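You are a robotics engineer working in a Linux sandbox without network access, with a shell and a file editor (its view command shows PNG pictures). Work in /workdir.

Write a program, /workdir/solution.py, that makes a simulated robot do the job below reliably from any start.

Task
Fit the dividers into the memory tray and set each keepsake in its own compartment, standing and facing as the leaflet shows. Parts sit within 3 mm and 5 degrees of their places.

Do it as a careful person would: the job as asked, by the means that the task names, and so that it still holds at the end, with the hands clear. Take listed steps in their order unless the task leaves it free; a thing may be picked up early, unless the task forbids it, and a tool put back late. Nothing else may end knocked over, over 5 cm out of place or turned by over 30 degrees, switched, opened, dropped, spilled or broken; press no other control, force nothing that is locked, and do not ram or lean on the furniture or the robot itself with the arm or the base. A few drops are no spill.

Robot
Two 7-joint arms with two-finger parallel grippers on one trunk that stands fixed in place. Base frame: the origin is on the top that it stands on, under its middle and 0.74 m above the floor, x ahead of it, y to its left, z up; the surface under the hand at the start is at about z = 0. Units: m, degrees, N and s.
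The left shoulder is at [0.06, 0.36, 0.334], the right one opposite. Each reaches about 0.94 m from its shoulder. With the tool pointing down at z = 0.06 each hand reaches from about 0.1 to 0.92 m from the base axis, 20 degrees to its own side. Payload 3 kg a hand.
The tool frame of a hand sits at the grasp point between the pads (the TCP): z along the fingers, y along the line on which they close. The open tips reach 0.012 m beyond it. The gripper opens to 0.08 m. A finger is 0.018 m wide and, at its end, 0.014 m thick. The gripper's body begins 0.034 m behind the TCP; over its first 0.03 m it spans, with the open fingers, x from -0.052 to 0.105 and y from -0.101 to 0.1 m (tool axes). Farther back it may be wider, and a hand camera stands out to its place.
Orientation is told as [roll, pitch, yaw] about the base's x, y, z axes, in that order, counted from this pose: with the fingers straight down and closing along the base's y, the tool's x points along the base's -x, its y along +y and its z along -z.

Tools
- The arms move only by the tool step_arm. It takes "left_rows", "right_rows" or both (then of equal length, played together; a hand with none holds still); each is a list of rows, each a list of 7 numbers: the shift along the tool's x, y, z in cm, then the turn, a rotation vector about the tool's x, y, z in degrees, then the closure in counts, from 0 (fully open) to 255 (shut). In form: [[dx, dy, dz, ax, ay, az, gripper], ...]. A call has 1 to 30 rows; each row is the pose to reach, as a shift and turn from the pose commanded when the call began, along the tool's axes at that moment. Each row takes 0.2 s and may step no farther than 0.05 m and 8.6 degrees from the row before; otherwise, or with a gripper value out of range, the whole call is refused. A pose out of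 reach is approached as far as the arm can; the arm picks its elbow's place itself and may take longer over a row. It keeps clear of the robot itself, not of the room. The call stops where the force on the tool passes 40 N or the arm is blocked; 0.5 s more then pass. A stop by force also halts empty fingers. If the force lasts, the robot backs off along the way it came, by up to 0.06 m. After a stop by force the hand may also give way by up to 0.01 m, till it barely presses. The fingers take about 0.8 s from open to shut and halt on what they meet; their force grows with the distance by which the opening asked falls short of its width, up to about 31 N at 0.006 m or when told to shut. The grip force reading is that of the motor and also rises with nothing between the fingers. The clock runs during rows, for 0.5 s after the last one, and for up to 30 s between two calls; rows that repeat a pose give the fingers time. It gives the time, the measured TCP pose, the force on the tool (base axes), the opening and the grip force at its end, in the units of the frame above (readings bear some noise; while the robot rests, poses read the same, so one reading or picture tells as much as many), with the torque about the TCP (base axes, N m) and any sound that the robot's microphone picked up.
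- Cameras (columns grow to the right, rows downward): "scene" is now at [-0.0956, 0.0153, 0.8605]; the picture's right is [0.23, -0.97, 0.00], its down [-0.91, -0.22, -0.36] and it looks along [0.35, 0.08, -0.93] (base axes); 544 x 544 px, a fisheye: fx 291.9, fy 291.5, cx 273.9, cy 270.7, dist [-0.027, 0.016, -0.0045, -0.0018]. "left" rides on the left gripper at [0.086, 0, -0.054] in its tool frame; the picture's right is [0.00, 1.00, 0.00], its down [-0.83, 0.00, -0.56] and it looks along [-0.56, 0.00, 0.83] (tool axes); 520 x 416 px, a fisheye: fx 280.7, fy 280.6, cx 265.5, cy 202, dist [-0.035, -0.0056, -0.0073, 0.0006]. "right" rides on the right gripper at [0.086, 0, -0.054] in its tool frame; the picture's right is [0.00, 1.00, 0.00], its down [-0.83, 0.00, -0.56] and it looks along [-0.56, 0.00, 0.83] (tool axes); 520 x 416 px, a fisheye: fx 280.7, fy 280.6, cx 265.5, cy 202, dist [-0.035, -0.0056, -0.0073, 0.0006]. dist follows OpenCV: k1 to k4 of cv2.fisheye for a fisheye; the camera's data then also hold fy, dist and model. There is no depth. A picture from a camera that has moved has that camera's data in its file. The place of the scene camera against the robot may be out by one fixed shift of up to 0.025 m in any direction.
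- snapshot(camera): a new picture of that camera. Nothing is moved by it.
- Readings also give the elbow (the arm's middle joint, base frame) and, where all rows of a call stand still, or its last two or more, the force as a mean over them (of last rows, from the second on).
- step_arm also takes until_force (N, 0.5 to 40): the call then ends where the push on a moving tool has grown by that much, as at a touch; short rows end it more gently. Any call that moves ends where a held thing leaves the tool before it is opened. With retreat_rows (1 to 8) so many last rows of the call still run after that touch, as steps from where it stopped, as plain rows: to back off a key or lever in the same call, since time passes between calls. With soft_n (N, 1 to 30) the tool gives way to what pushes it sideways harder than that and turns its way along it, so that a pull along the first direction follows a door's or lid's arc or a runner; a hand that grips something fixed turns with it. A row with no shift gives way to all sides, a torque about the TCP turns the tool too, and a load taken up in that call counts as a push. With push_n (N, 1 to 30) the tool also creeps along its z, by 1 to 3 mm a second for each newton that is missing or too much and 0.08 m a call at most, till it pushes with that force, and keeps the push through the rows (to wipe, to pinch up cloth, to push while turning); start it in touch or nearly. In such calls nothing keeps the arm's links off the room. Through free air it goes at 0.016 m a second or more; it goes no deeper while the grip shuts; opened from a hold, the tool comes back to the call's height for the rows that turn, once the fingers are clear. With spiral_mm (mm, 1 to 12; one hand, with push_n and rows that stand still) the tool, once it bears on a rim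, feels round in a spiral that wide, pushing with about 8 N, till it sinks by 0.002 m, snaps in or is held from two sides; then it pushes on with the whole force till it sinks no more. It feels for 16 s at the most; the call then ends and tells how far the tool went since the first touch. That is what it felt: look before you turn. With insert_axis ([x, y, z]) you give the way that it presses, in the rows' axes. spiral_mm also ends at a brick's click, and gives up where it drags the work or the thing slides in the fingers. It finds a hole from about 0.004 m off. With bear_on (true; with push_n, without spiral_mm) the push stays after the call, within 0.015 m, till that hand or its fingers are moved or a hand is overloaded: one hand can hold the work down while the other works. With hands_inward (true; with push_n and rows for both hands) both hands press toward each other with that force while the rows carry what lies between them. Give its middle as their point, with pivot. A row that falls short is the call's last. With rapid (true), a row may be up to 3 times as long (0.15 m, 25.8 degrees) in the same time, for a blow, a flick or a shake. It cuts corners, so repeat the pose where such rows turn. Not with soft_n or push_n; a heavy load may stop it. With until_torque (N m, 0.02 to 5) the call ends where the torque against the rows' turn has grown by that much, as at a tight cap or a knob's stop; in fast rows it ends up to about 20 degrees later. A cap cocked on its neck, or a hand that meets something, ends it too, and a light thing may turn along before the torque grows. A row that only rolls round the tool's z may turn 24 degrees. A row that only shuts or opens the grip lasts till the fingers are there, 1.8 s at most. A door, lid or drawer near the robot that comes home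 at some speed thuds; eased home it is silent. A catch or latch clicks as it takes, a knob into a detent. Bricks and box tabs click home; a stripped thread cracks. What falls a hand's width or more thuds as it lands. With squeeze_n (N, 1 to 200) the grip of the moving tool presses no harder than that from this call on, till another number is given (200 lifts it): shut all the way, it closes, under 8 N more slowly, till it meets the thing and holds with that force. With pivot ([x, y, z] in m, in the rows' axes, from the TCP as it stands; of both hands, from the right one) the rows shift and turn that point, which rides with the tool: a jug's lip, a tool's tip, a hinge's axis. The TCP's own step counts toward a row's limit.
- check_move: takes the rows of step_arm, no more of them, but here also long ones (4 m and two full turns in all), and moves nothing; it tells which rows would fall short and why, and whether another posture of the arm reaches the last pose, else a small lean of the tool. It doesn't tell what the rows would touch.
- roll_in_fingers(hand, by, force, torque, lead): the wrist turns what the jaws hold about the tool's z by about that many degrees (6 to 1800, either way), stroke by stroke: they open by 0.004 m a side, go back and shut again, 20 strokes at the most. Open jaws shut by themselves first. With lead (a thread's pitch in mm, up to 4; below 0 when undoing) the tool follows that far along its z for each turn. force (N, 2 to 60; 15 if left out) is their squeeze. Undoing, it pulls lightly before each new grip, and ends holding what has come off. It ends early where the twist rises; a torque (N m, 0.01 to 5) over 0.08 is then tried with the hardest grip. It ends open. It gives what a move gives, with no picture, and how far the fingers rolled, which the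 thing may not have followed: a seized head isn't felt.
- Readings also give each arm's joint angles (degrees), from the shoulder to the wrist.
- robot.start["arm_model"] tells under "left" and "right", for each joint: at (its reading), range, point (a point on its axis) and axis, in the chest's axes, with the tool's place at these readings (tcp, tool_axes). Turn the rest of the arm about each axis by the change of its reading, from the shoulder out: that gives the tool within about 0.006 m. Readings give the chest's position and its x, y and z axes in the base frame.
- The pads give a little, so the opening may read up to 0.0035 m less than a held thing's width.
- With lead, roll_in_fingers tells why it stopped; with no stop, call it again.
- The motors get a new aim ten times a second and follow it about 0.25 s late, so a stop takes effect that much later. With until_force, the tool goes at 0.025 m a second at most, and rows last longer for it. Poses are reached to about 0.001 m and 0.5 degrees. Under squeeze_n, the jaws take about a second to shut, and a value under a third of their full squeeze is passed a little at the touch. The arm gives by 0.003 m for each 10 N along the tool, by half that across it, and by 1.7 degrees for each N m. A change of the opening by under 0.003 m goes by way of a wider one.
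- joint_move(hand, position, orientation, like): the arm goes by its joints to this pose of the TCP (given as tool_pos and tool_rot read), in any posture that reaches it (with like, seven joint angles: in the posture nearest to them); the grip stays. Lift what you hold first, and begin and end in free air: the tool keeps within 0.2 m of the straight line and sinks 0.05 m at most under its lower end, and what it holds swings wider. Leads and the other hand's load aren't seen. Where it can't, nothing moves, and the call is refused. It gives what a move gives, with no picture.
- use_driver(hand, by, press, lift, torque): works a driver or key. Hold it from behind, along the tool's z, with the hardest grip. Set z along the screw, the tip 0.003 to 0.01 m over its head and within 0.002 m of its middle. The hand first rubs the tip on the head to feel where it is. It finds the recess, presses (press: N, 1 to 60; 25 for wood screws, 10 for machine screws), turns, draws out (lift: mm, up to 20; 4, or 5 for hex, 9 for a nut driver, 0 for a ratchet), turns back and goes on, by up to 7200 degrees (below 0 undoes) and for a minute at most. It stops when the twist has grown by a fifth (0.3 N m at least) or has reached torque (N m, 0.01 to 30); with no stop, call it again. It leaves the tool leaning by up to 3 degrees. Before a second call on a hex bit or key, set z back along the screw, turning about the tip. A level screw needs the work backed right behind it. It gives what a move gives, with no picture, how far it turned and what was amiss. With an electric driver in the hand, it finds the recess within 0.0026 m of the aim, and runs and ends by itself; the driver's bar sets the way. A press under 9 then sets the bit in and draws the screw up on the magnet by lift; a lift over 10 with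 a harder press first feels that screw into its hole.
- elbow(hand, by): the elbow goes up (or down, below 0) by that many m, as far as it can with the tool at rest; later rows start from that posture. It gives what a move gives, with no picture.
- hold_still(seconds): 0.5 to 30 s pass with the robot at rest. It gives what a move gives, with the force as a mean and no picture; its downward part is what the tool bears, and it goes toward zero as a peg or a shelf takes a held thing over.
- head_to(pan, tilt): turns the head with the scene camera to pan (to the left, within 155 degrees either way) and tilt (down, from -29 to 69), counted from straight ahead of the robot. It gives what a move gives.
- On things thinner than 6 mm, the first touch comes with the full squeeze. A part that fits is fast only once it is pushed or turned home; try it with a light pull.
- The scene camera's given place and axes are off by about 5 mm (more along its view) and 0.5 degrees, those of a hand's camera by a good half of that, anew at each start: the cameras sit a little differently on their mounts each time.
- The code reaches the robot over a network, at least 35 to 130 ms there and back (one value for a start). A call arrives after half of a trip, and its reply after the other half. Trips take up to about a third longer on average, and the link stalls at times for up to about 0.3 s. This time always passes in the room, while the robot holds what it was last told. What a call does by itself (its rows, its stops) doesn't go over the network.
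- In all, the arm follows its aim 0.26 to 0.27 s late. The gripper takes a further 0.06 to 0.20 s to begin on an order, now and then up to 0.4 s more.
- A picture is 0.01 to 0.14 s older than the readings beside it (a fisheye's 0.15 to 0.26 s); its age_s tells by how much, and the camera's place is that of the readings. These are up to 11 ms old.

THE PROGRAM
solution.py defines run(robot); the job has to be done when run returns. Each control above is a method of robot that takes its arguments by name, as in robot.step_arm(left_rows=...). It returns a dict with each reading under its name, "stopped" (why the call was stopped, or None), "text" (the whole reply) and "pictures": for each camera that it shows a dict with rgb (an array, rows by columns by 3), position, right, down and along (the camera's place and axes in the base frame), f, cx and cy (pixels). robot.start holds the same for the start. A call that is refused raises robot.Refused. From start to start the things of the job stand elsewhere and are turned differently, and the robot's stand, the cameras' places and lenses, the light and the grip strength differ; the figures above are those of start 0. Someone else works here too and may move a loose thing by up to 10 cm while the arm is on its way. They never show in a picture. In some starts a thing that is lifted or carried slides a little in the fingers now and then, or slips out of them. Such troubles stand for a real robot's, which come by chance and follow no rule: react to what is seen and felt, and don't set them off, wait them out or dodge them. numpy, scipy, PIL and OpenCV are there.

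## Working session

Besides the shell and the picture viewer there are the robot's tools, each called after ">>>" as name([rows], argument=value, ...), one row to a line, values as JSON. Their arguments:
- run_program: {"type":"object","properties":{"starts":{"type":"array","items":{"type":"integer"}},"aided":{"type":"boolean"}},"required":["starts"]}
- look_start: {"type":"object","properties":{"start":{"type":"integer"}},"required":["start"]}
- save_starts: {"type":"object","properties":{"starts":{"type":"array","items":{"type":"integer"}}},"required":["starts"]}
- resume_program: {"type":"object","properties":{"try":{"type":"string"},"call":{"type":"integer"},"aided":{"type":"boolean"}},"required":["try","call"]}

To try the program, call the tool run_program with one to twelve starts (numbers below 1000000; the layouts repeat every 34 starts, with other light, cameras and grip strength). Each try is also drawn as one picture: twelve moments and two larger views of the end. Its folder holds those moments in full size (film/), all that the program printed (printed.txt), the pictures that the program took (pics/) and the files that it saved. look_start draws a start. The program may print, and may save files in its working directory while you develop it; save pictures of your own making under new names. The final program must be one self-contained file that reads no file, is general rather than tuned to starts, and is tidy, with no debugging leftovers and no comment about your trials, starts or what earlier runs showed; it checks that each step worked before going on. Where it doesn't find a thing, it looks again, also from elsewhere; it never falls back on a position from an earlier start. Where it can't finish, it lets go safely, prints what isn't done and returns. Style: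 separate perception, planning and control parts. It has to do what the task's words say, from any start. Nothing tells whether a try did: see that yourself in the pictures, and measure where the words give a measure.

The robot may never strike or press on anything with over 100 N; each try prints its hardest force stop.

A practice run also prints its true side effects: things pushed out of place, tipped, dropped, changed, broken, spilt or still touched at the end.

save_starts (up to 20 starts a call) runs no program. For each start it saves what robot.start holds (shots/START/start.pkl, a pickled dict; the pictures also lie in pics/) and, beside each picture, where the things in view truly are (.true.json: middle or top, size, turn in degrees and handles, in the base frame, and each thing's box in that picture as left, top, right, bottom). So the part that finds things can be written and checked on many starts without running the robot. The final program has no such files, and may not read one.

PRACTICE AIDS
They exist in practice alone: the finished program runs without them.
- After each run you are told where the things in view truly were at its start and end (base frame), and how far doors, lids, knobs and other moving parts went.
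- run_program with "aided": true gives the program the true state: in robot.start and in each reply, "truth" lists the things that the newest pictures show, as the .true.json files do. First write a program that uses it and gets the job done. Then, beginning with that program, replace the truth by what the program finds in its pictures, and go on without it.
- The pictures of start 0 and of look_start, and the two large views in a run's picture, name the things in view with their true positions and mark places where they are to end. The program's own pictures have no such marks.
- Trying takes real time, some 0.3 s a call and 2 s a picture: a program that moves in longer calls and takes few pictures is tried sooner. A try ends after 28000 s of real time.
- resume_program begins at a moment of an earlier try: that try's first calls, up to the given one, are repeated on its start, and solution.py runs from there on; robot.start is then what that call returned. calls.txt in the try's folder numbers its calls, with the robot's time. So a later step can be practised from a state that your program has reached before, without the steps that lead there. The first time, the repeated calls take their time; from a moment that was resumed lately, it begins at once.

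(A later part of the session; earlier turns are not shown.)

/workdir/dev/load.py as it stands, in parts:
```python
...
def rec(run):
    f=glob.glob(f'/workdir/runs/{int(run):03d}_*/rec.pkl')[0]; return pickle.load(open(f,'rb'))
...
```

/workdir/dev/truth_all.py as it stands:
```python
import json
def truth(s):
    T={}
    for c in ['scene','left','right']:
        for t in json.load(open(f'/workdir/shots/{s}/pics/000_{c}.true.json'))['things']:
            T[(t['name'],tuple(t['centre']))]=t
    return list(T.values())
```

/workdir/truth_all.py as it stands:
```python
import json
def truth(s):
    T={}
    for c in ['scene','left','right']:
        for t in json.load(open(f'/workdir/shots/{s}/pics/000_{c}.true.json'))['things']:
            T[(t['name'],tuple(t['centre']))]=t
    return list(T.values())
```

```bash
cd /workdir && sed -n 331,640p src/c_perception.py
```

```text
    values = np.zeros(len(free))
    for reach in reaches:
        placed, camera.mount_error = unpack(values)
        shown, apparent = apparent or [placed] * len(views), None
        outlines = [Outline(view, solid, seen, scene) for view, seen in zip(views, shown)]
        matches = [(outline, *outline.match(seen, reach)) for outline, seen in zip(outlines, shown)]
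        result = least_squares(residuals, values, args=(matches,), loss="cauchy", f_scale=reach / 4, max_nfev=15)
        values = result.x
    placed, camera.mount_error = unpack(values)
    sought = sum(len(outline.index) for outline in outlines)
    return placed, np.sum(np.abs(result.fun[:-len(free)]) < 1) / max(sought, 1)


def search(view, solid, frames, scene, reach):
    """The best sighting of the solid near any of these poses, which lie at one place."""
    return Patch(view, apply(frames[0], solid.centre), solid.radius, solid.grain, reach, scene).best(solid, frames)


def sharpen(view, solid, frame, scene):
    """Refines the pose of a standing solid by its edges."""
    slack = max(1.5 * solid.grain, view.pixel_size(frame[:3, 3]))
    frame = vote(view, solid, frame, scene, np.array([slack, slack, 0, 0, 0, slack / solid.radius]))
    frame, share = fit_edges([view], solid, frame, scene, reaches=(3, 2, 2))
    sharp = Patch(view, apply(frame, solid.centre), solid.radius, solid.grain, 0, scene).judge(solid, frame)
    sharp.edge_share = share
    return sharp


class Held:
    """A part in the fingers. Its edges as they looked when it was gripped show how it has slid since."""

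    def __init__(self, view, solid, frame, scene):
        self.solid, tool = solid, view.tool
        before = frame  # dbg
        frame, _ = fit_edges([view], solid, frame, scene, GRIPPING, flat_pose(0, 0, yaw_of(tool)), (4, 2.5, 2))
        print("  ref", ((frame - before)[:3, 3] @ tool[:3, :3] * 1000).round(1), round(wrap(yaw_of(frame) - yaw_of(before)), 1))  # dbg
        self.pose = inverse(tool) @ frame
        self.first = self.pose  # dbg
        outline = Outline(view, self.solid, frame, scene)
        pixels, found = outline.match(frame, 2)
        misses = np.sum((pixels - view.project(apply(frame, outline.points))) * outline.across, axis=1)
        self.bias = np.zeros(len(self.solid.edge_points))
        self.bias[outline.index] = misses * found

    def measure(self, view, scene):
        """Brings the part's pose in the tool's frame up to date; tells whether it could be made out."""
        tool, solid = view.tool, self.solid
        best = fit_edges([view], solid, tool @ self.pose, scene, SETTLING, tool, (2, 2), bias=self.bias)
        shares = [round(best[1], 2)]  # dbg
        for scale in (1, 2.5, 1):
            voted = vote(view, solid, best[0], scene, scale * SLIDE_IN_FINGERS, tool, tool[:3, 3])
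            slid = fit_edges([view], solid, voted, scene, 2 * SETTLING, tool, (3, 2, 2), bias=self.bias)
            best = slid if slid[1] > best[1] + 0.06 else best
            shares.append(round(slid[1], 2))  # dbg
            if best[1] > 0.75:
                break
        self.pose = inverse(tool) @ best[0]
        print("  held", ((apply(self.pose, solid.centre) - apply(self.first, solid.centre)) * 1000).round(1), rotation_vector(self.pose @ inverse(self.first)).round(1), *shares)  # dbg
        return best[1] > 0.3


def find_spots(view, scene, height=0.012):
    """The middles of spots on the table that are neither mat nor explained by the scene."""
    stride = 1 if view.tool is None else 2
    pixels, shape = view.grid(stride), view.rgb[::stride, ::stride].shape[:2]
    ground = view.ground(pixels, height)
    odd = view.table.holds(view.ground(pixels), 0.015) & (-view.rays(pixels)[:, 2] > 0.45)
    odd[odd] = view.paint_costs(pixels[odd], [MAT])[:, 0] > 0.7 * MISFIT
    known = np.zeros_like(odd)
    known[odd] = ~view.usable(pixels[odd]) | (view.trace(pixels[odd], scene)[1] != MAT)
    odd = odd.reshape(shape) & ~ndimage.binary_dilation(known.reshape(shape), iterations=2)
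    labels, count = ndimage.label(ndimage.binary_opening(ndimage.binary_closing(odd), np.ones((2, 2))))
    spots = []
    for label in 1 + np.flatnonzero(np.bincount(labels.ravel(), minlength=count + 1)[1:] >= 12):
        points = ground[labels.ravel() == label]
        if len(points) * (stride * view.pixel_size(points.mean(axis=0))) ** 2 > 1.2e-4:
            spots.append(points.mean(axis=0))
    return spots


def measure_table(view):
    """The extent of the mat in a picture from the head."""
    pixels = view.grid(2)
    shape = view.rgb[::2, ::2].shape[:2]
    mat = (view.paint_costs(pixels, [MAT])[:, 0] < 3) & view.usable(pixels)
    mat[mat] = view.trace(pixels[mat], [])[1] == MAT
    labels, _ = ndimage.label(ndimage.binary_opening(mat.reshape(shape)))
    areas = np.bincount(labels.ravel())
    points = view.ground(pixels[(labels.ravel() > 0) & (areas[labels.ravel()] > 150)])
    return Table(*np.percentile(points[:, :2], [0.1, 99.9], axis=0))


def seek(view, thing, frame, scene, reach):
    """The best sighting of the thing within reach of a pose; a small thing may have been turned."""
    yaws = [0] if thing.period == ROUND or thing.solid.radius > 0.08 else range(0, thing.period, 8)
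    sighting = search(view, thing.solid, [frame @ flat_pose(0, 0, yaw) for yaw in yaws], scene, reach)
    return sharpen(view, thing.solid, sighting.pose, scene)


def identify(view, thing, frame, scene, reach):
    """The thing's pose, if the view shows it within reach of this one; else None."""
    sighting = seek(view, thing, frame, scene, reach)
    print("  see", thing.name, (sighting.pose[:3, 3] * 1000).round(1), round(yaw_of(sighting.pose), 2), f"c{sighting.clarity:.1f} v{sighting.visible:.2f} e{sighting.edge_share:.2f}")  # dbg
    return sighting.pose if sighting.clarity > 0.3 and sighting.edge_share > 0.5 else None


class Scene:
    """Where the things are believed to be, and the ways to find that out from a view."""

    def __init__(self):
        self.table = Table()
        self.tray, self.holder = Thing("tray", TRAY), Thing("holder", HOLDER, 180)
        self.leaflet = Thing("leaflet", LEAFLET)
        self.parts = leaflet_steps()
        self.missed = {part: [] for part in self.parts}   # the poses at which each part was sought in vain

    def solids(self, *without):
        return [(thing.solid, thing.pose) for thing in (self.tray, self.holder, self.leaflet, *self.parts)
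                if thing.pose is not None and thing not in without]

    def target(self, part):
        return self.tray.pose @ part.place

    def misfit(self, part):
        """How far a part is from its place, as a share of what is allowed. A divider can only stand too high."""
        error = inverse(self.target(part)) @ part.turned_like(part.pose, self.target(part))
        if part.is_divider:
            return (error[2, 3] + abs(error[2, 0]) * part.solid.high[0]) / SHIFT_ALLOWED
        return max(np.linalg.norm(error[:3, 3]) / SHIFT_ALLOWED, abs(yaw_of(error)) / TURN_ALLOWED)

    def in_compartment(self, part):
        return part.pose is not None and np.linalg.norm((part.pose - self.target(part))[:3, 3]) < 0.025

    def contents(self, thing):
        return [part for part in self.parts if part.pose is not None and thing.covers(part.pose[:3, 3])]

    def loose(self):
        """The keepsakes that are not in the tray."""
        return [part for part in self.parts if not part.is_divider and part not in self.contents(self.tray)]

    def shift(self, thing, frame):
        """Moves the tray or the holder, with what is in it."""
        for part in self.contents(thing):
            part.pose = frame @ inverse(thing.pose) @ part.pose
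        thing.pose = frame

    def lose(self, part):
        self.missed[part].append(part.pose)
        part.pose, part.fitted = None, False

    def in_sight(self, view, points):
        """Which of these points on the table the view shows well."""
        pixels = view.project(points)
        depth, _, _ = view.trace(pixels, self.solids(*self.loose()))
        return (view.usable(pixels) & (depth > np.linalg.norm(points - view.origin, axis=1) - 0.04)
                & (-view.rays(pixels)[:, 2] > 0.5))

    def open_between(self, eye, point):
        """Whether the line of sight is well clear of the robot's stand and the leaflet."""
        line = np.linspace(eye, point + 0.03 * unit(eye - point), 30)
        return min(STAND.distance(line).min(), LEAFLET.distance(apply(inverse(self.leaflet.pose), line)).min()) > 0.008

    def bare_points(self):
        """Points all over the mat, where it isn't covered by the robot or the furniture."""
        points = self.table.points(0.03)
        gaps = [solid.distance(apply(inverse(frame), points + (0, 0, 0.005)))
                for solid, frame in [*self.solids(*self.parts), (STAND, np.eye(4))]]
        return points[np.min(gaps, axis=0) > 0.01]

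    def confirm(self, view, part, reach):
        """Measures a part near where it is believed to be; tells whether it is there."""
        frame = identify(view, part, part.pose, self.solids(part), reach)
        if frame is not None:
            part.pose = frame
        return frame is not None

    def follow_tray(self, view, *more):
        """Measures the tray afresh; tells whether it is still about there."""
        others = [*self.solids(self.tray), *more]
        frame, share = fit_edges([view], TRAY, self.tray.pose, others, reaches=(4, 2.5, 2))
        if share < 0.7:
            found = sharpen(view, TRAY, search(view, TRAY, [self.tray.pose], others, 0.02).pose, others)
            frame, share = max((frame, share), (found.pose, found.edge_share), key=lambda fit: fit[1])
        print("  tray", (frame[:2, 3] * 1000).round(1), round(yaw_of(frame), 2), round(share, 2))  # dbg
        if share > 0.45:
            self.shift(self.tray, frame)
        return share > 0.45

    def track(self, view, thing):
        """Finds the tray or the holder in a picture from the head, after it may have been moved."""
        others = self.solids(thing, *self.contents(thing))
        frames = [thing.pose @ flat_pose(0, 0, yaw) for yaw in range(-45, 46, 3)]
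        frame = search(view, thing.solid, frames, others, 0.12).pose
        self.shift(thing, frame)
        self.shift(thing, sharpen(view, thing.solid, frame, self.solids(thing)).pose)
        print("  track", thing.name, (thing.pose[:2, 3] * 1000).round(1), round(yaw_of(thing.pose), 1))  # dbg

    def examine(self, view, part):
        """Measures a part that has been put in its place; tells whether it could be made out."""
        solid, others, place = part.solid, self.solids(part), part.turned_like(self.target(part), part.pose)
        spread = SLIDE_IN_SLOTS if part.is_divider else SLIDE_IN_COMPARTMENT
        voted = vote(view, solid, place, others, spread, place)
        frame, share = fit_edges([view], solid, voted, others, spread, place, (3, 2, 2))
        first = share  # dbg
        if part.is_divider:
            home, home_share = fit_edges([view], solid, place, others, PLAY_IN_SLOTS, place, (2, 2))
            if home_share > share - 0.12:
                frame, share = home, home_share
        elif share < 0.78:
            found = seek(view, part, place, others, 0.015)
            if found.edge_share > share + 0.06:
                frame, share = found.pose, found.edge_share
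        error = inverse(self.target(part)) @ part.turned_like(frame, self.target(part))  # dbg
        print("  error", part.name, (error[:3, 3] * 1000).round(1), rotation_vector(error).round(1), round(first, 2), round(share, 2))  # dbg
        if share > 0.6:
            part.pose = frame
        return share > 0.6

    def sweep(self, view, thing, centre, reach, yaws):
        """The best sighting of the thing, standing on the table within reach of a point."""
        others = self.solids(thing)
        sighting = search(view, thing.solid, [flat_pose(*centre[:2], yaw) for yaw in yaws], others, reach)
        x, y, yaw = *sighting.pose[:2, 3], yaw_of(sighting.pose)
        return search(view, thing.solid, [flat_pose(x, y, yaw + more) for more in range(-6, 7, 2)],
                      others, thing.solid.radius / 3)

    def find_furniture(self, view):
        """Finds the mat, the tray, the leaflet and the holder in a picture from the head."""
        self.table = view.table = measure_table(view)
        self.tray.pose = self.leaflet.pose = self.holder.pose = None
        middle = (self.table.low + self.table.high) / 2
        tray = self.sweep(view, self.tray, middle, 0.5, range(0, 360, 8))
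        self.tray.pose = sharpen(view, TRAY, tray.pose, self.solids()).pose
        back = self.table.high[0] - LEAFLET.high[1]
        self.leaflet.pose = max((self.sweep(view, self.leaflet, (back, y), 0.1, (-100, -90, -80))
                                 for y in np.arange(self.table.low[1] + 0.25, self.table.high[1] - 0.1, 0.2)),
                                key=lambda sighting: sighting.evidence).pose
        holder = self.sweep(view, Thing("holder", LOADED_HOLDER), middle, 0.6, range(0, 180, 8))
        self.holder.pose = sharpen(view, LOADED_HOLDER, holder.pose, self.solids()).pose

    def find_dividers(self, view):
        """Tells the long dividers in the holder from the short ones."""
        def length_gain(seat):
            patch = Patch(view, apply(seat, LONG_DIVIDER.centre), 0.05, 0.0028, 0.09, self.solids(*dividers))
            return patch.judge(LONG_DIVIDER, seat).evidence - patch.judge(SHORT_DIVIDER, seat).evidence

        dividers = [part for part in self.parts if part.is_divider]
        seats = [self.holder.pose @ flat_pose(0, y * MM, 0, GROOVE_FLOOR * MM) for y in GROOVES]
        for divider, seat in zip(dividers, sorted(seats, key=length_gain, reverse=True)):
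            divider.pose = seat

    def apparent_tray(self, view):
        """Where the tray seems to be to a camera that isn't quite where it is believed to be."""
        others = self.solids(self.tray)
        seen = self.sweep(view, self.tray, self.tray.pose[:3, 3], 0.05, [yaw_of(self.tray.pose)]).pose
        seen = vote(view, TRAY, seen, others, SEEMING, pivot=seen[:3, 3])
        return fit_edges([view], TRAY, seen, others, SLIDE_IN_SPACE, reaches=(4, 3, 2))[0]

    def align_hand(self, views):
        """Measures the tray and the mount of a hand's camera from several views; tells whether they agree."""
        apparent = [self.apparent_tray(view) for view in views]
        frame, share = fit_edges(views, TRAY, flat_pose(*apparent[0][:2, 3], yaw_of(apparent[0])),
                                 self.solids(self.tray), reaches=(6, 6, 4, 2.5, 2), apparent=apparent)
        print(len(views), "calibrated", round(share, 2), frame[:2, 3], round(yaw_of(frame), 2), views[0].camera.mount_error[:3, 3] * 1000, rotation_vector(views[0].camera.mount_error))  # dbg
        self.tray.pose = frame
        return share > 0.75

    def align_head(self, view):
        """Corrects the place of the head's camera by the tray, as the hands have measured it."""
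        for _ in range(2):
            view.camera.shift += self.tray.pose[:3, 3] - self.apparent_tray(view)[:3, 3]

    def survey(self, view):
        """Names the spots on the table, and so finds the loose keepsakes that the view shows."""
        def near(frame, point):
            return frame is not None and np.linalg.norm((frame[:3, 3] - point)[:2]) < 0.025

        def weight(part, sighting):
            disproved = view.tool is None and any(near(frame, sighting.pose[:3, 3]) for frame in self.missed[part])
            return 0 if disproved or sighting.clarity < 0.15 else sighting.evidence

        loose = self.loose()
        others = self.solids(*loose)
        patches = [(spot, Patch(view, spot, 0.034, 0.0019, 0.014, others)) for spot in find_spots(view, others)]
        sightings = [[patch.best(part.solid, [flat_pose(*spot[:2], yaw) for yaw in range(0, part.period, 24)])
                      for part in loose] for spot, patch in patches]
        weights = np.array([list(map(weight, loose, row)) for row in sightings]).reshape(len(patches), len(loose))
        for row, column in zip(*linear_sum_assignment(weights, maximize=True)):
            part, sighting = loose[column], sightings[row][column]
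            frame = sighting.pose if weights[row, column] else None
            if frame is not None and view.tool is not None:
                frame = identify(view, part, frame, others, 0.004) if sighting.visible > 0.6 else None
            if frame is not None:
                for mistaken in loose:
                    if near(mistaken.pose, frame[:3, 3]):
                        mistaken.pose = None
                part.pose = frame
```

```bash
cd /workdir && cat dev/load.py; for s in 84 78 72; do echo == $s; grep -v "^\[[0-9]*\]    \(level\|over\|end\|home\|stop: stopped in row\)" runs/023_start$s/notes.txt | grep -v "  tray \|  held \|  ref " | grep -i "boat\|compass\|star\|lighthouse\|travel\|view\|refused" | cut -c1-170 | head -60; done
```

```text
import pickle,sys,time,glob,os,json
sys.path.insert(0,'/workdir/dev')
for f in sorted(glob.glob('/workdir/src/*.py')): exec(compile(open(f).read(),f,'exec'))
from cam import save,tile
from truth_all import truth
np.set_printoptions(suppress=True,linewidth=160,precision=4)
SH={'memory tray':TRAY,'long divider':LONG_DIVIDER,'short divider':SHORT_DIVIDER,'beach photo block':BEACH_PHOTO,'yellow star':STAR,'toy lighthouse':LIGHTHOUSE,'toy boat':BOAT,'brass compass':COMPASS,'toy beach hut':HUT,'sand bottle':BOTTLE,'sunset photo block':SUNSET_PHOTO,'toy pail':PAIL,'heart keepsake':HEART,'tray leaflet':LEAFLET,'divider holder':HOLDER}
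SYM={'yellow star':72,'toy lighthouse':1,'toy boat':180,'brass compass':90,'toy beach hut':180,'sand bottle':1,'toy pail':1,'long divider':180,'short divider':180,'divider holder':180}
def tpose(t): return flat_pose(*t['centre'][:2],t['yaw'],t['foot_top_z'][0])
def toolof(st,h): return pose(st[h+'_tool_pos'],Rotation.from_euler('xyz',st[h+'_tool_rot'],degrees=True).as_matrix()@np.diag([-1.,1,-1]))
NOB=np.zeros((0,4))
def overlay(v,items,crop=None,zoom=3,gain=1.3,scene=()):
    im=np.clip(v.rgb*gain,0,255).astype(np.uint8)
    o=np.zeros(2)
    if crop is not None:
        c,r=crop; c=v.project(np.array(c)).round().astype(int); o=c-r
        im=cv2.copyMakeBorder(im,400,400,400,400,0)[max(0,o[1]+400):o[1]+400+2*r,max(0,o[0]+400):o[0]+400+2*r]
        if im.shape[:2]!=(2*r,2*r): im=np.zeros((2*r,2*r,3),np.uint8)
    im=cv2.resize(im,None,fx=zoom,fy=zoom,interpolation=cv2.INTER_CUBIC)
    for k,(s,f) in enumerate(items):
        ol=Outline(v,s,f,list(scene)); P=ol.points[ol.match(f,2)[1]]
        for p in v.project(apply(f,P)): cv2.circle(im,tuple((((p-o+.5)*zoom-.5)*16).astype(int)),11,[(0,255,0),(255,0,255)][k%2],-1,cv2.LINE_AA,4)
    return im
def balls_of(st,own=None): return body_balls({h:st[h+'_joint angles'] for h in HANDS},own)
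def draw(v,items,zoom=2,gain=1.2):
    im=cv2.resize(np.clip(v.rgb*gain,0,255).astype(np.uint8),None,fx=zoom,fy=zoom,interpolation=cv2.INTER_CUBIC)
    for s,f in items:
        for p in v.project(apply(f,s.edge_points)): cv2.circle(im,tuple((((p+.5)*zoom-.5)*16).astype(int)),7,(0,255,0),-1,cv2.LINE_AA,4)
    return im
NAMES={'beach photo':'beach photo block','star':'yellow star','lighthouse':'toy lighthouse','boat':'toy boat','compass':'brass compass','heart':'heart keepsake','beach hut':'toy beach hut','sand bottle':'sand bottle','sunset photo':'sunset photo block','pail':'toy pail','long divider':'long divider','short divider':'short divider','tray':'memory tray','leaflet':'tray leaflet'}
def rec(run):
    f=glob.glob(f'/workdir/runs/{int(run):03d}_*/rec.pkl')[0]; return pickle.load(open(f,'rb'))
def snaps(L): return [i for i,(n,k,r) in enumerate(L) if n=='snapshot']
def at(L,i):
    """scene and view as they were at snapshot i"""
    n,k,r=L[i]; name=k['camera']; sc=Scene(); cam=Camera()
    b=r.get('belief')
    if b:
        sc.table=Table(*b['table']); cam=Camera(*b['camera'])
        for t,p in zip((sc.tray,sc.holder,sc.leaflet,*sc.parts),b['poses']): t.pose=p
        for p,f in zip(sc.parts,b['fitted']): p.fitted=f
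    st={}
    for _,_,q in L[:i+1]:
        if isinstance(q,dict): st.update(q)
    hand=(toolof(st,name),st[name+'_grip_width']) if name in HANDS else ()
    return sc,View(r['pictures'][name],cam,sc.table,balls_of(st,name),*hand)
def pics(L,idx,n=3,name='m',gain=1.2):
    ims=[]
    for i in idx:
        im=np.clip(list(L[i][2]['pictures'].values())[0]['rgb']*gain,0,255).astype(np.uint8)
        im=cv2.resize(im,(520,416)).copy(); cv2.putText(im,str(i),(5,15),0,0.5,(255,255,0)); ims.append(im)
    save(name,tile(ims,n))
def recs(pat):
    return [(os.path.basename(os.path.dirname(f)),pickle.load(open(f,'rb'))) for f in sorted(glob.glob(f'/workdir/runs/{pat}*/rec.pkl'))]
def truth_at(L,i):
    return L[i][2].get('truth') or []
def true_error(part,t,tray):
    """error of a truth entry against the part's place: x,y,z mm in the place's frame, yaw"""
    P=flat_pose(*tray['centre'][:2],tray['yaw'])@part.place
    T=flat_pose(*t['centre'][:2],t['yaw'],t['foot_top_z'][0])@pose((0,-0.0019 if part.name=='star' else 0,0))
    e=inverse(P)@T
    return e[:3,3]*1000,(0 if part.period==ROUND else wrap(yaw_of(e),part.period)),t.get('tilt',0)
def judge(T):
    tray=[t for t in T if t['name']=='memory tray'][0]; out=[]
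    for p in leaflet_steps():
        c=[true_error(p,t,tray) for t in T if t['name']==NAMES[p.name]]
        if not c: out.append(p.name[:7]+' ?'); continue
        e,y,tl=min(c,key=lambda q:np.linalg.norm(q[0]))
        bad=np.hypot(*e[:2])>2.6 or abs(y)>4.4 or abs(e[2])>1.5 or tl>3
        out.append(('!!' if bad else '')+f"{p.name[:7]} {e[0]:.1f},{e[1]:.1f}"+(f",z{e[2]:.0f}" if abs(e[2])>.6 else '')+(f" {y:.0f}°" if abs(y)>.9 else '')+(f" t{tl}" if tl else ''))
    return ' | '.join(out)
== 84
[36]   see compass [ 140.8 -444.2    0. ] 0.1 c4.6 v1.00 e0.80
[36]   see boat [  32.7 -625.4    0. ] -61.99 c2.7 v1.00 e0.84
[36]   see star [ 185.8 -517.8    0. ] -0.64 c4.5 v1.00 e0.79
[335] star right 9.5 True Grip(width=35, tips=6.5, angle=0, x=0, y=2.5, cost=0) 30
[339]   see star [ 186.1 -518.3    0. ] -0.3 c4.5 v1.00 e1.00
[342]   see star [ 186.2 -518.3    0. ] -0.41 c4.5 v1.00 e0.85
[355] star: there is no room to let go
[370]   error star [-0.   0.8  0. ] [ 0.   0.  -0.1] 1.0 1.0
[370] lighthouse left 2.0 True Grip(width=22, tips=16, angle=0, x=0, y=0, cost=0) 0
[376]   see lighthouse [359.2 -56.5   0. ] 0.6 c4.3 v1.00 e0.89
[379]   see lighthouse [359.3 -56.5   0. ] 0.55 c4.3 v1.00 e0.82
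[401]   error lighthouse [0.5 0.  0. ] [0. 0. 0.] 0.87 0.87
[401] boat right 5.5 True Grip(width=12, tips=14.5, angle=0, x=0, y=0, cost=0) 30
[408]   see boat [  33.2 -625.5    0. ] -62.18 c4.1 v1.00 e0.90
[411]   see boat [  33.4 -625.8    0. ] -60.71 c4.3 v1.00 e0.89
[415] boat: the fingers didn't close on it
[416] boat right 5.5 True Grip(width=12, tips=14.5, angle=0, x=0, y=0, cost=0) 30
[419]   see boat [  34.6 -624.8    0. ] -62.12 c4.1 v1.00 e0.93
[422]   see boat [  34.6 -624.6    0. ] -62.72 c4.3 v1.00 e0.85
[426] boat: the fingers didn't close on it
[427] boat right 5.6 True Grip(width=12, tips=14.5, angle=0, x=0, y=0, cost=0) 30
[430]   see boat [  35.7 -623.9    0. ] 116.59 c4.2 v1.00 e0.90
[433]   see boat [  36.  -623.7    0. ] 116.98 c4.3 v1.00 e0.90
[438] boat: the fingers didn't close on it
[439] boat right 5.6 True Grip(width=12, tips=14.5, angle=0, x=0, y=0, cost=0) 30
[442]   see boat [  37. -623.    0.] 115.48 c4.1 v1.00 e0.92
[445]   see boat [  37.3 -623.     0. ] 116.56 c4.3 v1.00 e0.90
[450] boat: the fingers didn't close on it
[451] boat right 5.5 True Grip(width=12, tips=14.5, angle=0, x=0, y=0, cost=0) 30
[454]   see boat [  38.  -622.3    0. ] -64.59 c4.1 v1.00 e0.89
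[457]   see boat [  38.1 -622.3    0. ] -64.99 c4.2 v1.00 e0.83
[461] boat: the fingers didn't close on it
[462] boat right 5.5 True Grip(width=12, tips=14.5, angle=0, x=0, y=0, cost=0) 30
[465]   see boat [  38.9 -621.6    0. ] -65.09 c4.1 v1.00 e0.93
[468]   see boat [  39.  -621.3    0. ] -65.45 c4.2 v1.00 e0.81
[472] boat: the fingers didn't close on it
[473] boat right 5.4 True Grip(width=12, tips=14.5, angle=0, x=0, y=0, cost=0) 30
[476]   see boat [  40.1 -620.6    0. ] -66.26 c4.2 v1.00 e0.91
[479]   see boat [  40.4 -620.8    0. ] -65.93 c4.2 v1.00 e0.84
[484] boat: the fingers didn't close on it
[485] boat right 5.4 True Grip(width=12, tips=14.5, angle=0, x=0, y=0, cost=0) 30
[488]   see boat [  41.7 -619.9    0. ] -67.68 c4.2 v1.00 e0.86
[491]   see boat [  41.7 -619.7    0. ] -68.01 c4.3 v1.00 e0.85
[495] boat: the fingers didn't close on it
[496] boat right 5.5 True Grip(width=12, tips=14.5, angle=0, x=0, y=0, cost=0) 30
[499]   see boat [  42.8 -619.3    0. ] -68.61 c4.1 v1.00 e0.89
[502]   see boat [  42.8 -619.     0. ] -68.25 c4.3 v1.00 e0.87
[507] boat: the fingers didn't close on it
[508] boat right 5.5 True Grip(width=12, tips=14.5, angle=0, x=0, y=0, cost=0) 30
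[511]   see boat [  43.4 -618.6    0. ] -67.88 c4.1 v1.00 e0.90
[514]   see boat [  43.7 -618.7    0. ] -68.45 c4.2 v1.00 e0.85
[519] boat: the fingers didn't close on it
[520] boat right 5.5 True Grip(width=12, tips=14.5, angle=0, x=0, y=0, cost=0) 30
[523]   see boat [  45.5 -617.3    0. ] -70.44 c4.1 v1.00 e0.94
[526]   see boat [  45.6 -617.2    0. ] -70.52 c4.3 v1.00 e0.84
[531] boat: the fingers didn't close on it
[532] compass right 9.5 False Grip(width=np.float64(35.07249634685263), tips=6.5, angle=45, x=np.float64(4.949747468305833), y=np.float64(4.949747468305832), cost=np.floa
[535]   see compass [ 141.4 -444.3    0. ] 2.31 c4.5 v1.00 e0.84
[538]   see compass [ 141.2 -444.1    0. ] 1.74 c4.5 v1.00 e0.92
[543] compass: it slipped out of the fingers
== 78
[45]   see star [ 176.2 -338.5    0. ] 44.47 c4.2 v1.00 e0.94
[45]   see compass [ 223.1 -439.3   -0. ] 9.74 c4.3 v1.00 e0.77
[267] star left 8.3 False Grip(width=35, tips=6.5, angle=0, x=0, y=2.5, cost=0) 35
[271]   see star [ 177.3 -338.2    0. ] 116.01 c0.9 v0.26 e0.82
[274]   see star [ 182.4 -340.8    0. ] 124.01 c0.0 v0.00 e0.00
[274] star: it isn't where it was
[279]   see boat [ 337.4 -458.9    0. ] -132.17 c3.1 v1.00 e0.94
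[279]   see star [ 177. -338.    0.] 44.46 c3.2 v1.00 e0.91
[279]   see compass [ 224.  -438.8   -0. ] 100.62 c3.4 v1.00 e0.77
[279] star left 7.9 False Grip(width=35, tips=6.5, angle=0, x=0, y=2.5, cost=0) 35
[284]   see star [ 176.7 -338.6    0. ] 44.16 c0.8 v0.24 e0.79
[287]   see star [ 180.5 -339.9    0. ] 44.16 c0.0 v0.00 e0.00
[287] star: it isn't where it was
[293]   see boat [ 337.2 -458.9    0. ] -132.33 c3.2 v1.00 e0.90
[293]   see star [ 176.8 -338.     0. ] 44.27 c3.2 v1.00 e0.90
[293]   see compass [ 223.8 -438.8    0. ] 100.32 c3.4 v1.00 e0.74
[293] star left 8.0 False Grip(width=35, tips=6.5, angle=0, x=0, y=2.5, cost=0) 35
[297]   see star [ 177.3 -338.5    0. ] 43.73 c0.9 v0.25 e0.88
[300]   see star [ 173.5 -341.1    0. ] 51.73 c0.0 v0.00 e0.00
[300] star: it isn't where it was
[305]   see boat [ 337.  -458.9    0. ] 47.15 c3.2 v1.00 e0.91
[305]   see star [ 176.7 -338.     0. ] 44.24 c3.2 v1.00 e0.91
[305]   see compass [ 223.6 -438.7    0. ] 100.46 c3.4 v1.00 e0.77
[305] star left 8.1 False Grip(width=35, tips=6.5, angle=0, x=0, y=2.5, cost=0) 35
[309]   see star [ 176.7 -338.6   -0. ] 44.14 c0.9 v0.24 e0.87
[312]   see star [ 174.1 -333.5   -0. ] 84.14 c0.0 v0.00 e0.00
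[312] star: it isn't where it was
[318]   see boat [ 337.3 -459.     0. ] -132.5 c3.2 v1.00 e0.92
[318]   see star [ 176.9 -338.1    0. ] 44.01 c3.1 v1.00 e0.93
[318]   see compass [ 223.9 -438.9    0. ] 100.82 c3.4 v1.00 e0.77
[318] star left 7.9 False Grip(width=35, tips=6.5, angle=0, x=0, y=2.5, cost=0) 35
[322]   see star [ 177.  -338.5    0. ] 43.95 c0.9 v0.25 e0.88
[325]   see star [ 171.9 -339.8    0. ] 83.95 c0.0 v0.00 e0.00
[325] star: it isn't where it was
[326] lighthouse left 1.5 True Grip(width=22, tips=16, angle=0, x=0, y=0, cost=0) 0
[329]   see lighthouse [508.2 -10.7   0. ] 3.23 c4.2 v1.00 e0.87
[332]   see lighthouse [508.2 -10.9   0. ] 7.62 c4.3 v1.00 e0.85
[356]   error lighthouse [0.6 0.8 0. ] [ 0.  0. -0.] 0.87 0.87
[356] boat right 7.1 True Grip(width=12, tips=14.5, angle=0, x=0, y=0, cost=0) 0
[363]   see boat [ 336.8 -459.4    0. ] -133.28 c2.7 v1.00 e0.78
[366]   see boat [ 337.5 -459.2    0. ] 47.44 c2.6 v1.00 e0.60
[374]    joint_move refused [ 35.7  15.5 -37.3 146.4 -94.9  -9.8 -85.2] [ 46.  13. -20. 146. -48.   7. -60.]
[390]   error boat [2.4 0.7 0. ] [0.  0.  0.1] 0.82 0.82
[390] boat right 2.6 True Grip(width=12, tips=14.5, angle=0, x=0, y=0, cost=0) 0
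[392]   see boat [333.7   2.6  10. ] 89.75 c2.0 v0.96 e0.80
[395]   see boat [333.6   2.9  10. ] 91.26 c1.8 v0.91 e0.80
[418]   error boat [0.5 0.  0. ] [ 0.   0.  -2.9] 0.84 0.84
[418] compass left 9.2 True Grip(width=36, tips=6.5, angle=30, x=0, y=0, cost=0) 30
[425]   see compass [ 224.  -439.1    0. ] -169.57 c3.1 v1.00 e0.82
[428]   see compass [ 227.9 -445.     0. ] -83.41 c-3.1 v1.00 e0.03
[428] compass: it isn't where it was
[433]   see compass [ 264.1 -510.4    0. ] 13.95 c4.3 v1.00 e0.73
[433]   see star [ 176.8 -338.4    0. ] 44.39 c4.3 v1.00 e0.93
[433] compass right 8.6 True Grip(width=36, tips=6.5, angle=30, x=0, y=0, cost=0) 15
[440]   see compass [ 264.2 -510.4    0. ] 15.35 c4.5 v1.00 e0.90
[443]   see compass [ 264.1 -510.6    0. ] 105.09 c4.3 v1.00 e0.92
[457] compass: there is no room to let go
[464] compass: there is no room to let go
[471] compass: there is no room to let go
[483] compass right 5.1 True Grip(width=36, tips=6.5, angle=0, x=0, y=0, cost=0) 0
== 72
[141]    joint_move refused [  14.8    9.1  -41.9  153.7 -102.5   -8.9   -2.3] [ 20.   6. -23. 155. -51.   6. -40.]
[294] star right 6.7 True Grip(width=35, tips=6.5, angle=180, x=0, y=2.5, cost=0) 0
[300]   see star [155.6 -21.2   0. ] 2.01 c3.7 v1.00 e0.84
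[303]   see star [156.  -21.1   0. ] 2.13 c3.9 v1.00 e0.77
[325]   error star [-0.1 -0.3  0. ] [0.  0.  0.9] 0.75 0.75
[325] lighthouse right 3.1 True Grip(width=22, tips=16, angle=0, x=0, y=0, cost=0) 0
[328]   see lighthouse [ 360.7 -137.4    0. ] -2.7 c4.1 v1.00 e0.86
[331]   see lighthouse [ 366.2 -136.     0. ] -7.75 c-4.5 v1.00 e0.01
[331] lighthouse: it isn't where it was
[335]   see lighthouse [ 346.9 -208.7    0. ] 0.3 c3.8 v1.00 e0.80
[335]   see boat [287.1 -72.7   0. ] 148.1 c2.9 v1.00 e0.73
[335] lighthouse right 4.3 True Grip(width=22, tips=16, angle=0, x=0, y=0, cost=0) 0
[338]   see lighthouse [ 347.1 -208.5    0. ] 2.17 c3.8 v1.00 e0.89
[341]   see lighthouse [ 347.  -208.2    0. ] 7.09 c3.9 v1.00 e0.89
[350]    travel: it slipped out of the fingers
[350] lighthouse: it slipped out of the fingers
[353]   see compass [361.1  61.4   0. ] 110.32 c1.2 v1.00 e0.41
[353]   see boat [286.3 -72.3   0. ] 149.59 c2.6 v1.00 e0.88
[353]   see lighthouse [ 183.2 -132.6    0. ] 0.55 c1.1 v1.00 e0.17
[356] lighthouse right 1.6 True Grip(width=22, tips=16, angle=0, x=0, y=0, cost=0) 0
[360]   see lighthouse [364.9  59.5   0. ] -9.15 c0.3 v1.00 e0.33
[360] lighthouse: it isn't where it was
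[363]   see boat [286.7 -72.5   0. ] 148.67 c4.0 v1.00 e0.87
[363]   see lighthouse [362.6  60.    0. ] 34.65 c2.4 v1.00 e0.34
[391]   see boat [286.4 -72.5   0. ] 146.38 c3.6 v1.00 e0.74
[391]   see lighthouse [  92.6 -158.4    0. ] 10.5 c2.1 v1.00 e0.20
[398]   see compass [  88.9 -214.5    0. ] 113.93 c3.6 v1.00 e0.88
[411] lighthouse: it is nowhere to be seen
[411] boat left 2.2 True Grip(width=12, tips=14.5, angle=0, x=0, y=0, cost=0) 0
[416]   see boat [286.7 -72.    0. ] 147.95 c4.2 v1.00 e0.78
[419]   see boat [286.6 -72.    0. ] 148.17 c4.1 v1.00 e0.71
[440]   error boat [ 2.2 -0.4  0. ] [ 0.   0.  -0.6] 0.9 0.9
[440] boat right 1.7 True Grip(width=12, tips=14.5, angle=0, x=0, y=0, cost=0) 0
[446]   see boat [464.2 199.4  10. ] -8.0 c1.4 v1.00 e0.87
[449]   see boat [464.  199.7  10. ] -8.17 c1.3 v0.98 e0.83
[470]   error boat [-0.5 -1.2  0. ] [0.  0.  0.7] 0.81 0.81
[470] compass left 8.3 True Grip(width=36, tips=6.5, angle=30, x=0, y=0, cost=0) 15
[476]   see compass [  88.3 -213.7    0. ] -155.75 c4.0 v1.00 e0.80
[479]   see compass [  88.7 -213.5    0. ] -65.81 c3.7 v0.80 e0.88
[493] compass: there is no room to let go
[500] compass: there is no room to let go
[507] compass: there is no room to let go
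[518] compass right 5.2 True Grip(width=36, tips=6.5, angle=0, x=0, y=0, cost=0) 0
[524]   see compass [378.7 -79.4   0. ] 135.06 c4.4 v1.00 e0.81
[527]   see compass [378.7 -79.3   0. ] 135.26 c4.2 v1.00 e0.87
[550]   error compass [-0.2 -0.6  0. ] [ 0.   0.  -0.6] 0.82 0.82
[721]   error star [ 0.2 -0.5  0. ] [0.  0.  0.9] 0.83 0.83
[724]   see lighthouse [360.5  59.6   0. ] 25.6 c2.5 v1.00 e0.41
[752]   see lighthouse [  62.1 -176.9    0. ] 0.0 c2.7 v0.90 e0.00
[764] lighthouse: it is nowhere to be seen
[767]   error boat [ 0.2 -1.3  0. ] [ 0.   0.  -0.6] 0.87 0.87
[770]   error compass [ 0.5 -1.1  0. ] [ 0.   0.  -0.6] 0.88 0.88
[792] Not done: lighthouse
```

```bash
cd /workdir && sed -n '/^\[401\] boat/,/^\[427\]/p' runs/023_start84/notes.txt | cut -c1-200; sed -n '/^\[532\] compass/,/heart right\|heart left/p' runs/023_start84/notes.txt | cut -c1-250 | head -50; echo; tail -32 runs/023_start84/notes.txt | cut -c1-200; grep -n "40\b\|passed\|over 40" runs/023_start75/notes.txt | grep stop | head
```

```text
[401] boat right 5.5 True Grip(width=12, tips=14.5, angle=0, x=0, y=0, cost=0) 30
[408]   see boat [  33.2 -625.5    0. ] -62.18 c4.1 v1.00 e0.90
[411]   see boat [  33.4 -625.8    0. ] -60.71 c4.3 v1.00 e0.89
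[414]   width 0.0207 12
[415] boat: the fingers didn't close on it
[416] boat right 5.5 True Grip(width=12, tips=14.5, angle=0, x=0, y=0, cost=0) 30
[419]   see boat [  34.6 -624.8    0. ] -62.12 c4.1 v1.00 e0.93
[422]   see boat [  34.6 -624.6    0. ] -62.72 c4.3 v1.00 e0.85
[425]   width 0.0207 12
[426] boat: the fingers didn't close on it
[427] boat right 5.6 True Grip(width=12, tips=14.5, angle=0, x=0, y=0, cost=0) 30
[532] compass right 9.5 False Grip(width=np.float64(35.07249634685263), tips=6.5, angle=45, x=np.float64(4.949747468305833), y=np.float64(4.949747468305832), cost=np.float64(0.875)) 50
[535]   see compass [ 141.4 -444.3    0. ] 2.31 c4.5 v1.00 e0.84
[538]   see compass [ 141.2 -444.1    0. ] 1.74 c4.5 v1.00 e0.92
[541]   gripped 0.0328 35.1 [-0.4  0.2 -0.7]
[542]    stop: stopped in row 3 (right hand): the held thing left the tool; the commanded pose is now the measured one
[543] compass: it slipped out of the fingers
[551]   see compass [ 127.3 -430.     0. ] 102.19 c4.5 v0.82 e0.87
[551]   see boat [  46.3 -614.7    0. ] -68.1 c2.7 v1.00 e0.84
[551]   see heart [ 108.4 -556.2    0. ] 100.19 c2.1 v1.00 e0.95
[551]   see sand bottle [ 226.5 -611.9    0. ] 2.92 c4.4 v1.00 e0.84
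[551]   see sunset photo [ 433.1 -388.     0. ] -0.92 c3.6 v1.00 e0.83
[551]   see pail [ 362.5 -485.6    0. ] 22.64 c4.3 v0.82 e0.77
[551] heart right 7.1 False Grip(width=33, tips=6.5, angle=221, x=-3.3, y=3.8, cost=0) 30

[825] boat right 5.5 True Grip(width=12, tips=14.5, angle=0, x=0, y=0, cost=0) 30
[828]   see boat [  54.6 -610.5    0. ] -72.6 c4.1 v1.00 e0.91
[831]   see boat [  55.1 -610.6    0. ] -74.45 c4.2 v1.00 e0.81
[834]   width 0.0211 12
[835] boat: the fingers didn't close on it
[836] boat right 5.4 True Grip(width=12, tips=14.5, angle=0, x=0, y=0, cost=0) 30
[839]   see boat [  56. -610.    0.] -74.98 c4.2 v1.00 e0.92
[842]   see boat [  56.3 -609.8    0. ] -75.38 c4.2 v1.00 e0.78
[846]   width 0.0208 12
[847] boat: the fingers didn't close on it
[848] boat right 5.7 True Grip(width=12, tips=14.5, angle=0, x=0, y=0, cost=0) 30
[851]   see boat [  57.7 -609.     0. ] -77.12 c4.2 v1.00 e0.92
[854]   see boat [  57.7 -609.1    0. ] -76.01 c4.2 v1.00 e0.78
[858]   width 0.0208 12
[859] boat: the fingers didn't close on it
[860] boat right 5.6 True Grip(width=12, tips=14.5, angle=0, x=0, y=0, cost=0) 30
[863]   see boat [  58.7 -608.6    0. ] -75.37 c4.1 v1.00 e0.91
[866]   see boat [  58.9 -608.6    0. ] -76.99 c4.1 v1.00 e0.82
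[870]   width 0.021 12
[871] boat: the fingers didn't close on it
[872] compass: no hand can get at it
[879]   tray [ 284.9 -236.3] -90.85 0.85
[879]   error heart [-0.6 -0.6  0. ] [ 0.   0.  -0.5] 0.7 0.7
[882]   tray [ 284.8 -236.6] -90.88 0.84
[882]   error beach hut [ 0.3 -0.4  0. ] [ 0.   0.  -0.3] 0.96 0.96
[886]   tray [ 284.9 -236.1] -90.85 0.87
[886]   error sand bottle [1.3 0.1 0. ] [0. 0. 0.] 0.86 0.86
[889]   tray [ 285.1 -236.4] -90.85 0.83
[889]   error sunset photo [-0.7 -0.1  0. ] [ 0.   0.  -0.1] 0.92 0.92
[892]   tray [ 285.1 -236.4] -90.82 0.87
[892]   error pail [0.1 0.1 0. ] [ 0.  0. -0.] 0.93 0.93
[896] Not done: boat, compass
75:[240]    stop: stopped in row 23 (left hand): the force on the tool changed by as much as was asked; the commanded pose now l
199:[479]    stop: stopped in row 1 (left hand): the force on the tool passed its limit at 40 N (the readings are from after the 
```

```bash
cd /workdir && grep -H "slipped\|left the tool" runs/0*/notes.txt | cut -c1-160; for f in runs/023*/notes.txt; do echo "== $f"; grep -v "^\[[0-9]*\]  " $f | grep ": " | cut -c1-120 | uniq -f1 -c | head -20; done
```

```text
runs/020_start35/notes.txt:[427] compass: it slipped out of the fingers
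runs/020_start35/notes.txt:[428]    stop: stopped in row 1 (right hand): the held thing left the tool; the commanded pose is now the measured one
runs/023_start72/notes.txt:[349]    stop: stopped (right hand): the held thing left the tool; the commanded pose is now the measured one
runs/023_start72/notes.txt:[350]    travel: it slipped out of the fingers
runs/023_start72/notes.txt:[350] lighthouse: it slipped out of the fingers
runs/023_start73/notes.txt:[190]    stop: stopped (left hand): the held thing left the tool; the commanded pose is now the measured one
runs/023_start73/notes.txt:[191]    travel: it slipped out of the fingers
runs/023_start73/notes.txt:[191] short divider: it slipped out of the fingers
runs/023_start77/notes.txt:[188] short divider: it slipped out of the fingers
runs/023_start77/notes.txt:[189]    stop: stopped in row 2 (right hand): the held thing left the tool; the commanded pose is now the measured one
runs/023_start82/notes.txt:[321] lighthouse: it slipped out of the fingers
runs/023_start82/notes.txt:[322]    stop: stopped in row 1 (left hand): the held thing left the tool; the commanded pose is now the measured one
runs/023_start82/notes.txt:[432]    travel: it slipped out of the fingers
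runs/023_start82/notes.txt:[432] heart: it slipped out of the fingers
runs/023_start82/notes.txt:[433]    stop: stopped (left hand): the held thing left the tool; the commanded pose is now the measured one
runs/023_start84/notes.txt:[542]    stop: stopped in row 3 (right hand): the held thing left the tool; the commanded pose is now the measured one
runs/023_start84/notes.txt:[543] compass: it slipped out of the fingers
== runs/023_start70/notes.txt
      1 [514] sunset photo: it lies otherwise than was thought
== runs/023_start72/notes.txt
      1 [331] lighthouse: it isn't where it was
      1 [350] lighthouse: it slipped out of the fingers
      1 [360] lighthouse: it isn't where it was
      1 [411] lighthouse: it is nowhere to be seen
      3 [493] compass: there is no room to let go
      1 [553] heart: it lies otherwise than was thought
      1 [764] lighthouse: it is nowhere to be seen
      1 [792] Not done: lighthouse
== runs/023_start73/notes.txt
      1 [191] short divider: it slipped out of the fingers
      1 [191] short divider: it is nowhere to be seen
      1 [191] Stopped: the keepsakes can't go in without the dividers
      1 [194] Not done: short divider, short divider, beach photo, star, lighthouse, boat, compass, heart, beach hut, sand bottl
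== runs/023_start75/notes.txt
      1 [291] short divider: it doesn't find its slots
      1 [398] lighthouse: it isn't where it was
      3 [445] boat: the fingers didn't close on it
      1 [505] compass: it lies otherwise than was thought
      1 [623] sunset photo: it lies otherwise than was thought
== runs/023_start77/notes.txt
      1 [188] short divider: it slipped out of the fingers
      3 [212] short divider: the fingers didn't close on it
      1 [276] short divider: it lies otherwise than was thought
      4 [283] short divider: it isn't where it was
      1 [319] Stopped: the keepsakes can't go in without the dividers
      1 [323] Not done: short divider, short divider, beach photo, star, lighthouse, boat, compass, heart, beach hut, sand bottl
== runs/023_start78/notes.txt
      1 [239] beach photo: the arm can't reach there
      5 [274] star: it isn't where it was
      1 [428] compass: it isn't where it was
      3 [457] compass: there is no room to let go
      5 [684] star: it isn't where it was
      1 [765] Not done: star
== runs/023_start80/notes.txt
== runs/023_start81/notes.txt
      1 [382] compass: it lies otherwise than was thought
      1 [527] sunset photo: it lies otherwise than was thought
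== runs/023_start82/notes.txt
      1 [321] lighthouse: it slipped out of the fingers
      1 [432] heart: it slipped out of the fingers
== runs/023_start84/notes.txt
      1 [355] star: there is no room to let go
     11 [415] boat: the fingers didn't close on it
      1 [543] compass: it slipped out of the fingers
      1 [574] compass: no hand can get at it
     11 [755] boat: the fingers didn't close on it
      1 [872] compass: no hand can get at it
      1 [896] Not done: boat, compass
== runs/023_start94/notes.txt
      1 [250] beach photo: it isn't where it was
      1 [377] boat: the fingers didn't close on it
      1 [473] beach hut: it isn't where it was
      1 [482] beach hut: it lies otherwise than was thought
      2 [554] sunset photo: it lies otherwise than was thought
      1 [582] sunset photo: there is no room to let go
== runs/023_start96/notes.txt
      1 [360] boat: the fingers didn't close on it
      1 [364] boat: it lies otherwise than was thought
      1 [402] boat: the fingers didn't close on it
```

```bash
cd /workdir && export OMP_NUM_THREADS=1 OPENBLAS_NUM_THREADS=1 && cat > dev/t_slip.py <<'E'
from load import *
for run,idx in (('020_start35',427),('023_start72',349),('023_start73',190),('023_start77',188),('023_start82',321),('023_start82',432),('023_start84',542)):
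    L=pickle.load(open(f'/workdir/runs/{run}/rec.pkl','rb')); print(run)
    for i in range(idx-5,idx+2):
        n,k,r=L[i]
        if n in('snapshot','check_move'): continue
        h=k.get('hand') or ('left' if 'left_rows' in k else 'right' if 'right_rows' in k else h)
        print('  ',i,n,len(k.get(h+'_rows',[])),'t',r['t'],np.round(r[h+'_tool_pos'],3),'w',r[h+'_grip_width'],'F',r[h+'_grasp_force'],(r['stopped'] or '')[:50],[ (a,b) for a,b in r.items() if 'sound' in a or 'heard' in a])
E
python dev/t_slip.py; sed -n 185,205p runs/023_start75/notes.txt | cut -c1-220
```

```text
020_start35
   422 step_arm 3 t 673.7 [0.364 0.04  0.038] w 0.0523 F 0.1  []
   423 step_arm 4 t 675.1 [0.364 0.039 0.017] w 0.0523 F 0.2  []
   424 step_arm 1 t 676.2 [0.364 0.039 0.017] w 0.0339 F 22.8  []
   426 step_arm 4 t 678.0 [0.364 0.041 0.037] w 0.0339 F 22.9  []
   427 step_arm 4 t 679.5 [0.364 0.039 0.091] w 0.0001 F 18.5  []
   428 step_arm 2 t 680.3 [0.364 0.039 0.091] w 0.0001 F 18.1 stopped in row 1 (right hand): the held thing left []
023_start72
   344 step_arm 8 t 611.6 [ 0.346 -0.208  0.027] w 0.0377 F 0.1  []
   345 step_arm 1 t 612.8 [ 0.346 -0.208  0.027] w 0.0214 F 39.4  []
   347 step_arm 8 t 615.4 [ 0.347 -0.208  0.068] w 0.0214 F 39.1  []
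   348 step_arm 4 t 616.8 [ 0.348 -0.209  0.103] w 0.0214 F 38.8  []
   349 joint_move 0 t 619.3 [0.272 0.166 0.113] w 0.0 F 30.1 stopped (right hand): the held thing left the tool []
   350 hold_still 0 t 620.4 [0.272 0.166 0.113] w 0.0 F 29.5  []
023_start73
   185 step_arm 3 t 350.1 [0.366 0.52  0.051] w 0.02 F 0.1  []
   186 step_arm 5 t 351.6 [0.366 0.52  0.03 ] w 0.02 F 0.0  []
   187 step_arm 1 t 352.8 [0.366 0.52  0.03 ] w 0.0033 F 21.1  []
   188 step_arm 5 t 354.5 [0.365 0.52  0.052] w 0.0033 F 21.2  []
   189 step_arm 4 t 355.9 [0.365 0.521 0.103] w 0.0033 F 20.9  []
   190 joint_move 0 t 357.9 [0.4   0.369 0.105] w 0.0 F 16.2 stopped (left hand): the held thing left the tool; []
   191 hold_still 0 t 358.9 [0.4   0.369 0.105] w 0.0 F 16.4  []
023_start77
   183 step_arm 4 t 381.5 [0.306 0.357 0.051] w 0.02 F 0.1  []
   185 step_arm 3 t 386.6 [0.306 0.357 0.051] w 0.02 F 0.0  []
   186 step_arm 5 t 388.2 [0.306 0.356 0.03 ] w 0.02 F 0.1  []
   187 step_arm 1 t 389.7 [0.306 0.356 0.029] w 0.0036 F 23.4  []
   188 step_arm 5 t 391.3 [0.306 0.356 0.051] w 0.0001 F 18.3  []
   189 step_arm 9 t 392.3 [0.306 0.356 0.054] w 0.0001 F 17.5 stopped in row 2 (right hand): the held thing left []
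023_start82
   316 step_arm 3 t 561.9 [ 0.4   -0.251  0.067] w 0.0377 F 0.1  []
   317 step_arm 3 t 563.1 [ 0.4   -0.251  0.067] w 0.0377 F 0.1  []
   318 step_arm 8 t 565.3 [ 0.4   -0.253  0.028] w 0.0377 F 0.0  []
   319 step_arm 1 t 566.5 [ 0.4   -0.253  0.028] w 0.0215 F 21.1  []
   321 step_arm 8 t 569.1 [ 0.4   -0.252  0.067] w 0.0002 F 16.7  []
   322 step_arm 6 t 569.9 [ 0.4   -0.252  0.067] w 0.0002 F 16.8 stopped in row 1 (left hand): the held thing left  []
023_start82
   427 step_arm 4 t 720.2 [ 0.065 -0.075  0.019] w 0.049 F 0.0  []
   428 step_arm 1 t 721.2 [ 0.064 -0.075  0.018] w 0.0326 F 20.9  []
   430 step_arm 4 t 722.9 [ 0.064 -0.075  0.037] w 0.0324 F 20.8  []
   431 step_arm 4 t 724.3 [ 0.082 -0.087  0.093] w 0.0324 F 21.0  []
   432 joint_move 0 t 725.8 [ 0.155 -0.135  0.136] w 0.0 F 16.0  []
   433 joint_move 0 t 726.9 [ 0.155 -0.135  0.136] w 0.0 F 15.5 stopped (left hand): the held thing left the tool; []
023_start84
   537 step_arm 5 t 927.9 [ 0.152 -0.454  0.038] w 0.051 F 0.1  []
   539 step_arm 3 t 929.7 [ 0.152 -0.454  0.038] w 0.051 F 0.0  []
   540 step_arm 4 t 931.1 [ 0.152 -0.454  0.018] w 0.051 F 0.1  []
   541 step_arm 1 t 932.3 [ 0.152 -0.454  0.019] w 0.0328 F 23.7  []
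   542 step_arm 4 t 933.4 [ 0.152 -0.454  0.025] w 0.0 F 18.8 stopped in row 3 (right hand): the held thing left []
   543 hold_still 0 t 934.5 [ 0.151 -0.454  0.025] w 0.0 F 18.9  []
[445] boat: the fingers didn't close on it
[446] boat left 3.2 True Grip(width=12, tips=14.5, angle=0, x=0, y=0, cost=0) 15
[449]   see boat [531.3  28.6   0. ] 31.74 c3.7 v1.00 e0.81
[452]   see boat [531.3  28.3   0. ] 32.83 c3.3 v1.00 e0.71
[456]   width 0.0209 12
[457] boat: the fingers didn't close on it
[458] boat left 3.1 True Grip(width=12, tips=14.5, angle=0, x=0, y=0, cost=0) 15
[461]   see boat [531.6  28.2   0. ] 32.34 c3.7 v1.00 e0.80
[464]   see boat [531.7  28.2   0. ] 31.95 c3.3 v1.00 e0.64
[467]   width 0.0204 12
[468] boat: the fingers didn't close on it
[469] boat left 3.2 True Grip(width=12, tips=14.5, angle=0, x=0, y=0, cost=0) 15
[472]   see boat [532.7  27.    0. ] 31.9 c3.6 v1.00 e0.80
[475]   see boat [532.9  26.6   0. ] 32.01 c3.3 v1.00 e0.79
[479]    stop: stopped in row 1 (left hand): the force on the tool passed its limit at 40 N (the readings are from after the 
[479]   gripped 0.0112 12 [ 0.8 -0.3 -2.4]
[480]   ref [0.1 0.5 0. ] -2.3
[485]   tray [303.2 190.6] -179.13 0.83
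[485]   held [ 0.  -0.2  0.3] [ 0.   2.8 -0.1] 0.65 0.66 0.67 0.66
[488]   tray [303.4 190.9] -179.14 0.86
[488]   held [ 0.  -0.  -0.1] [ 0.   2.8 -0.1] 0.62 0.64 0.65 0.64
```

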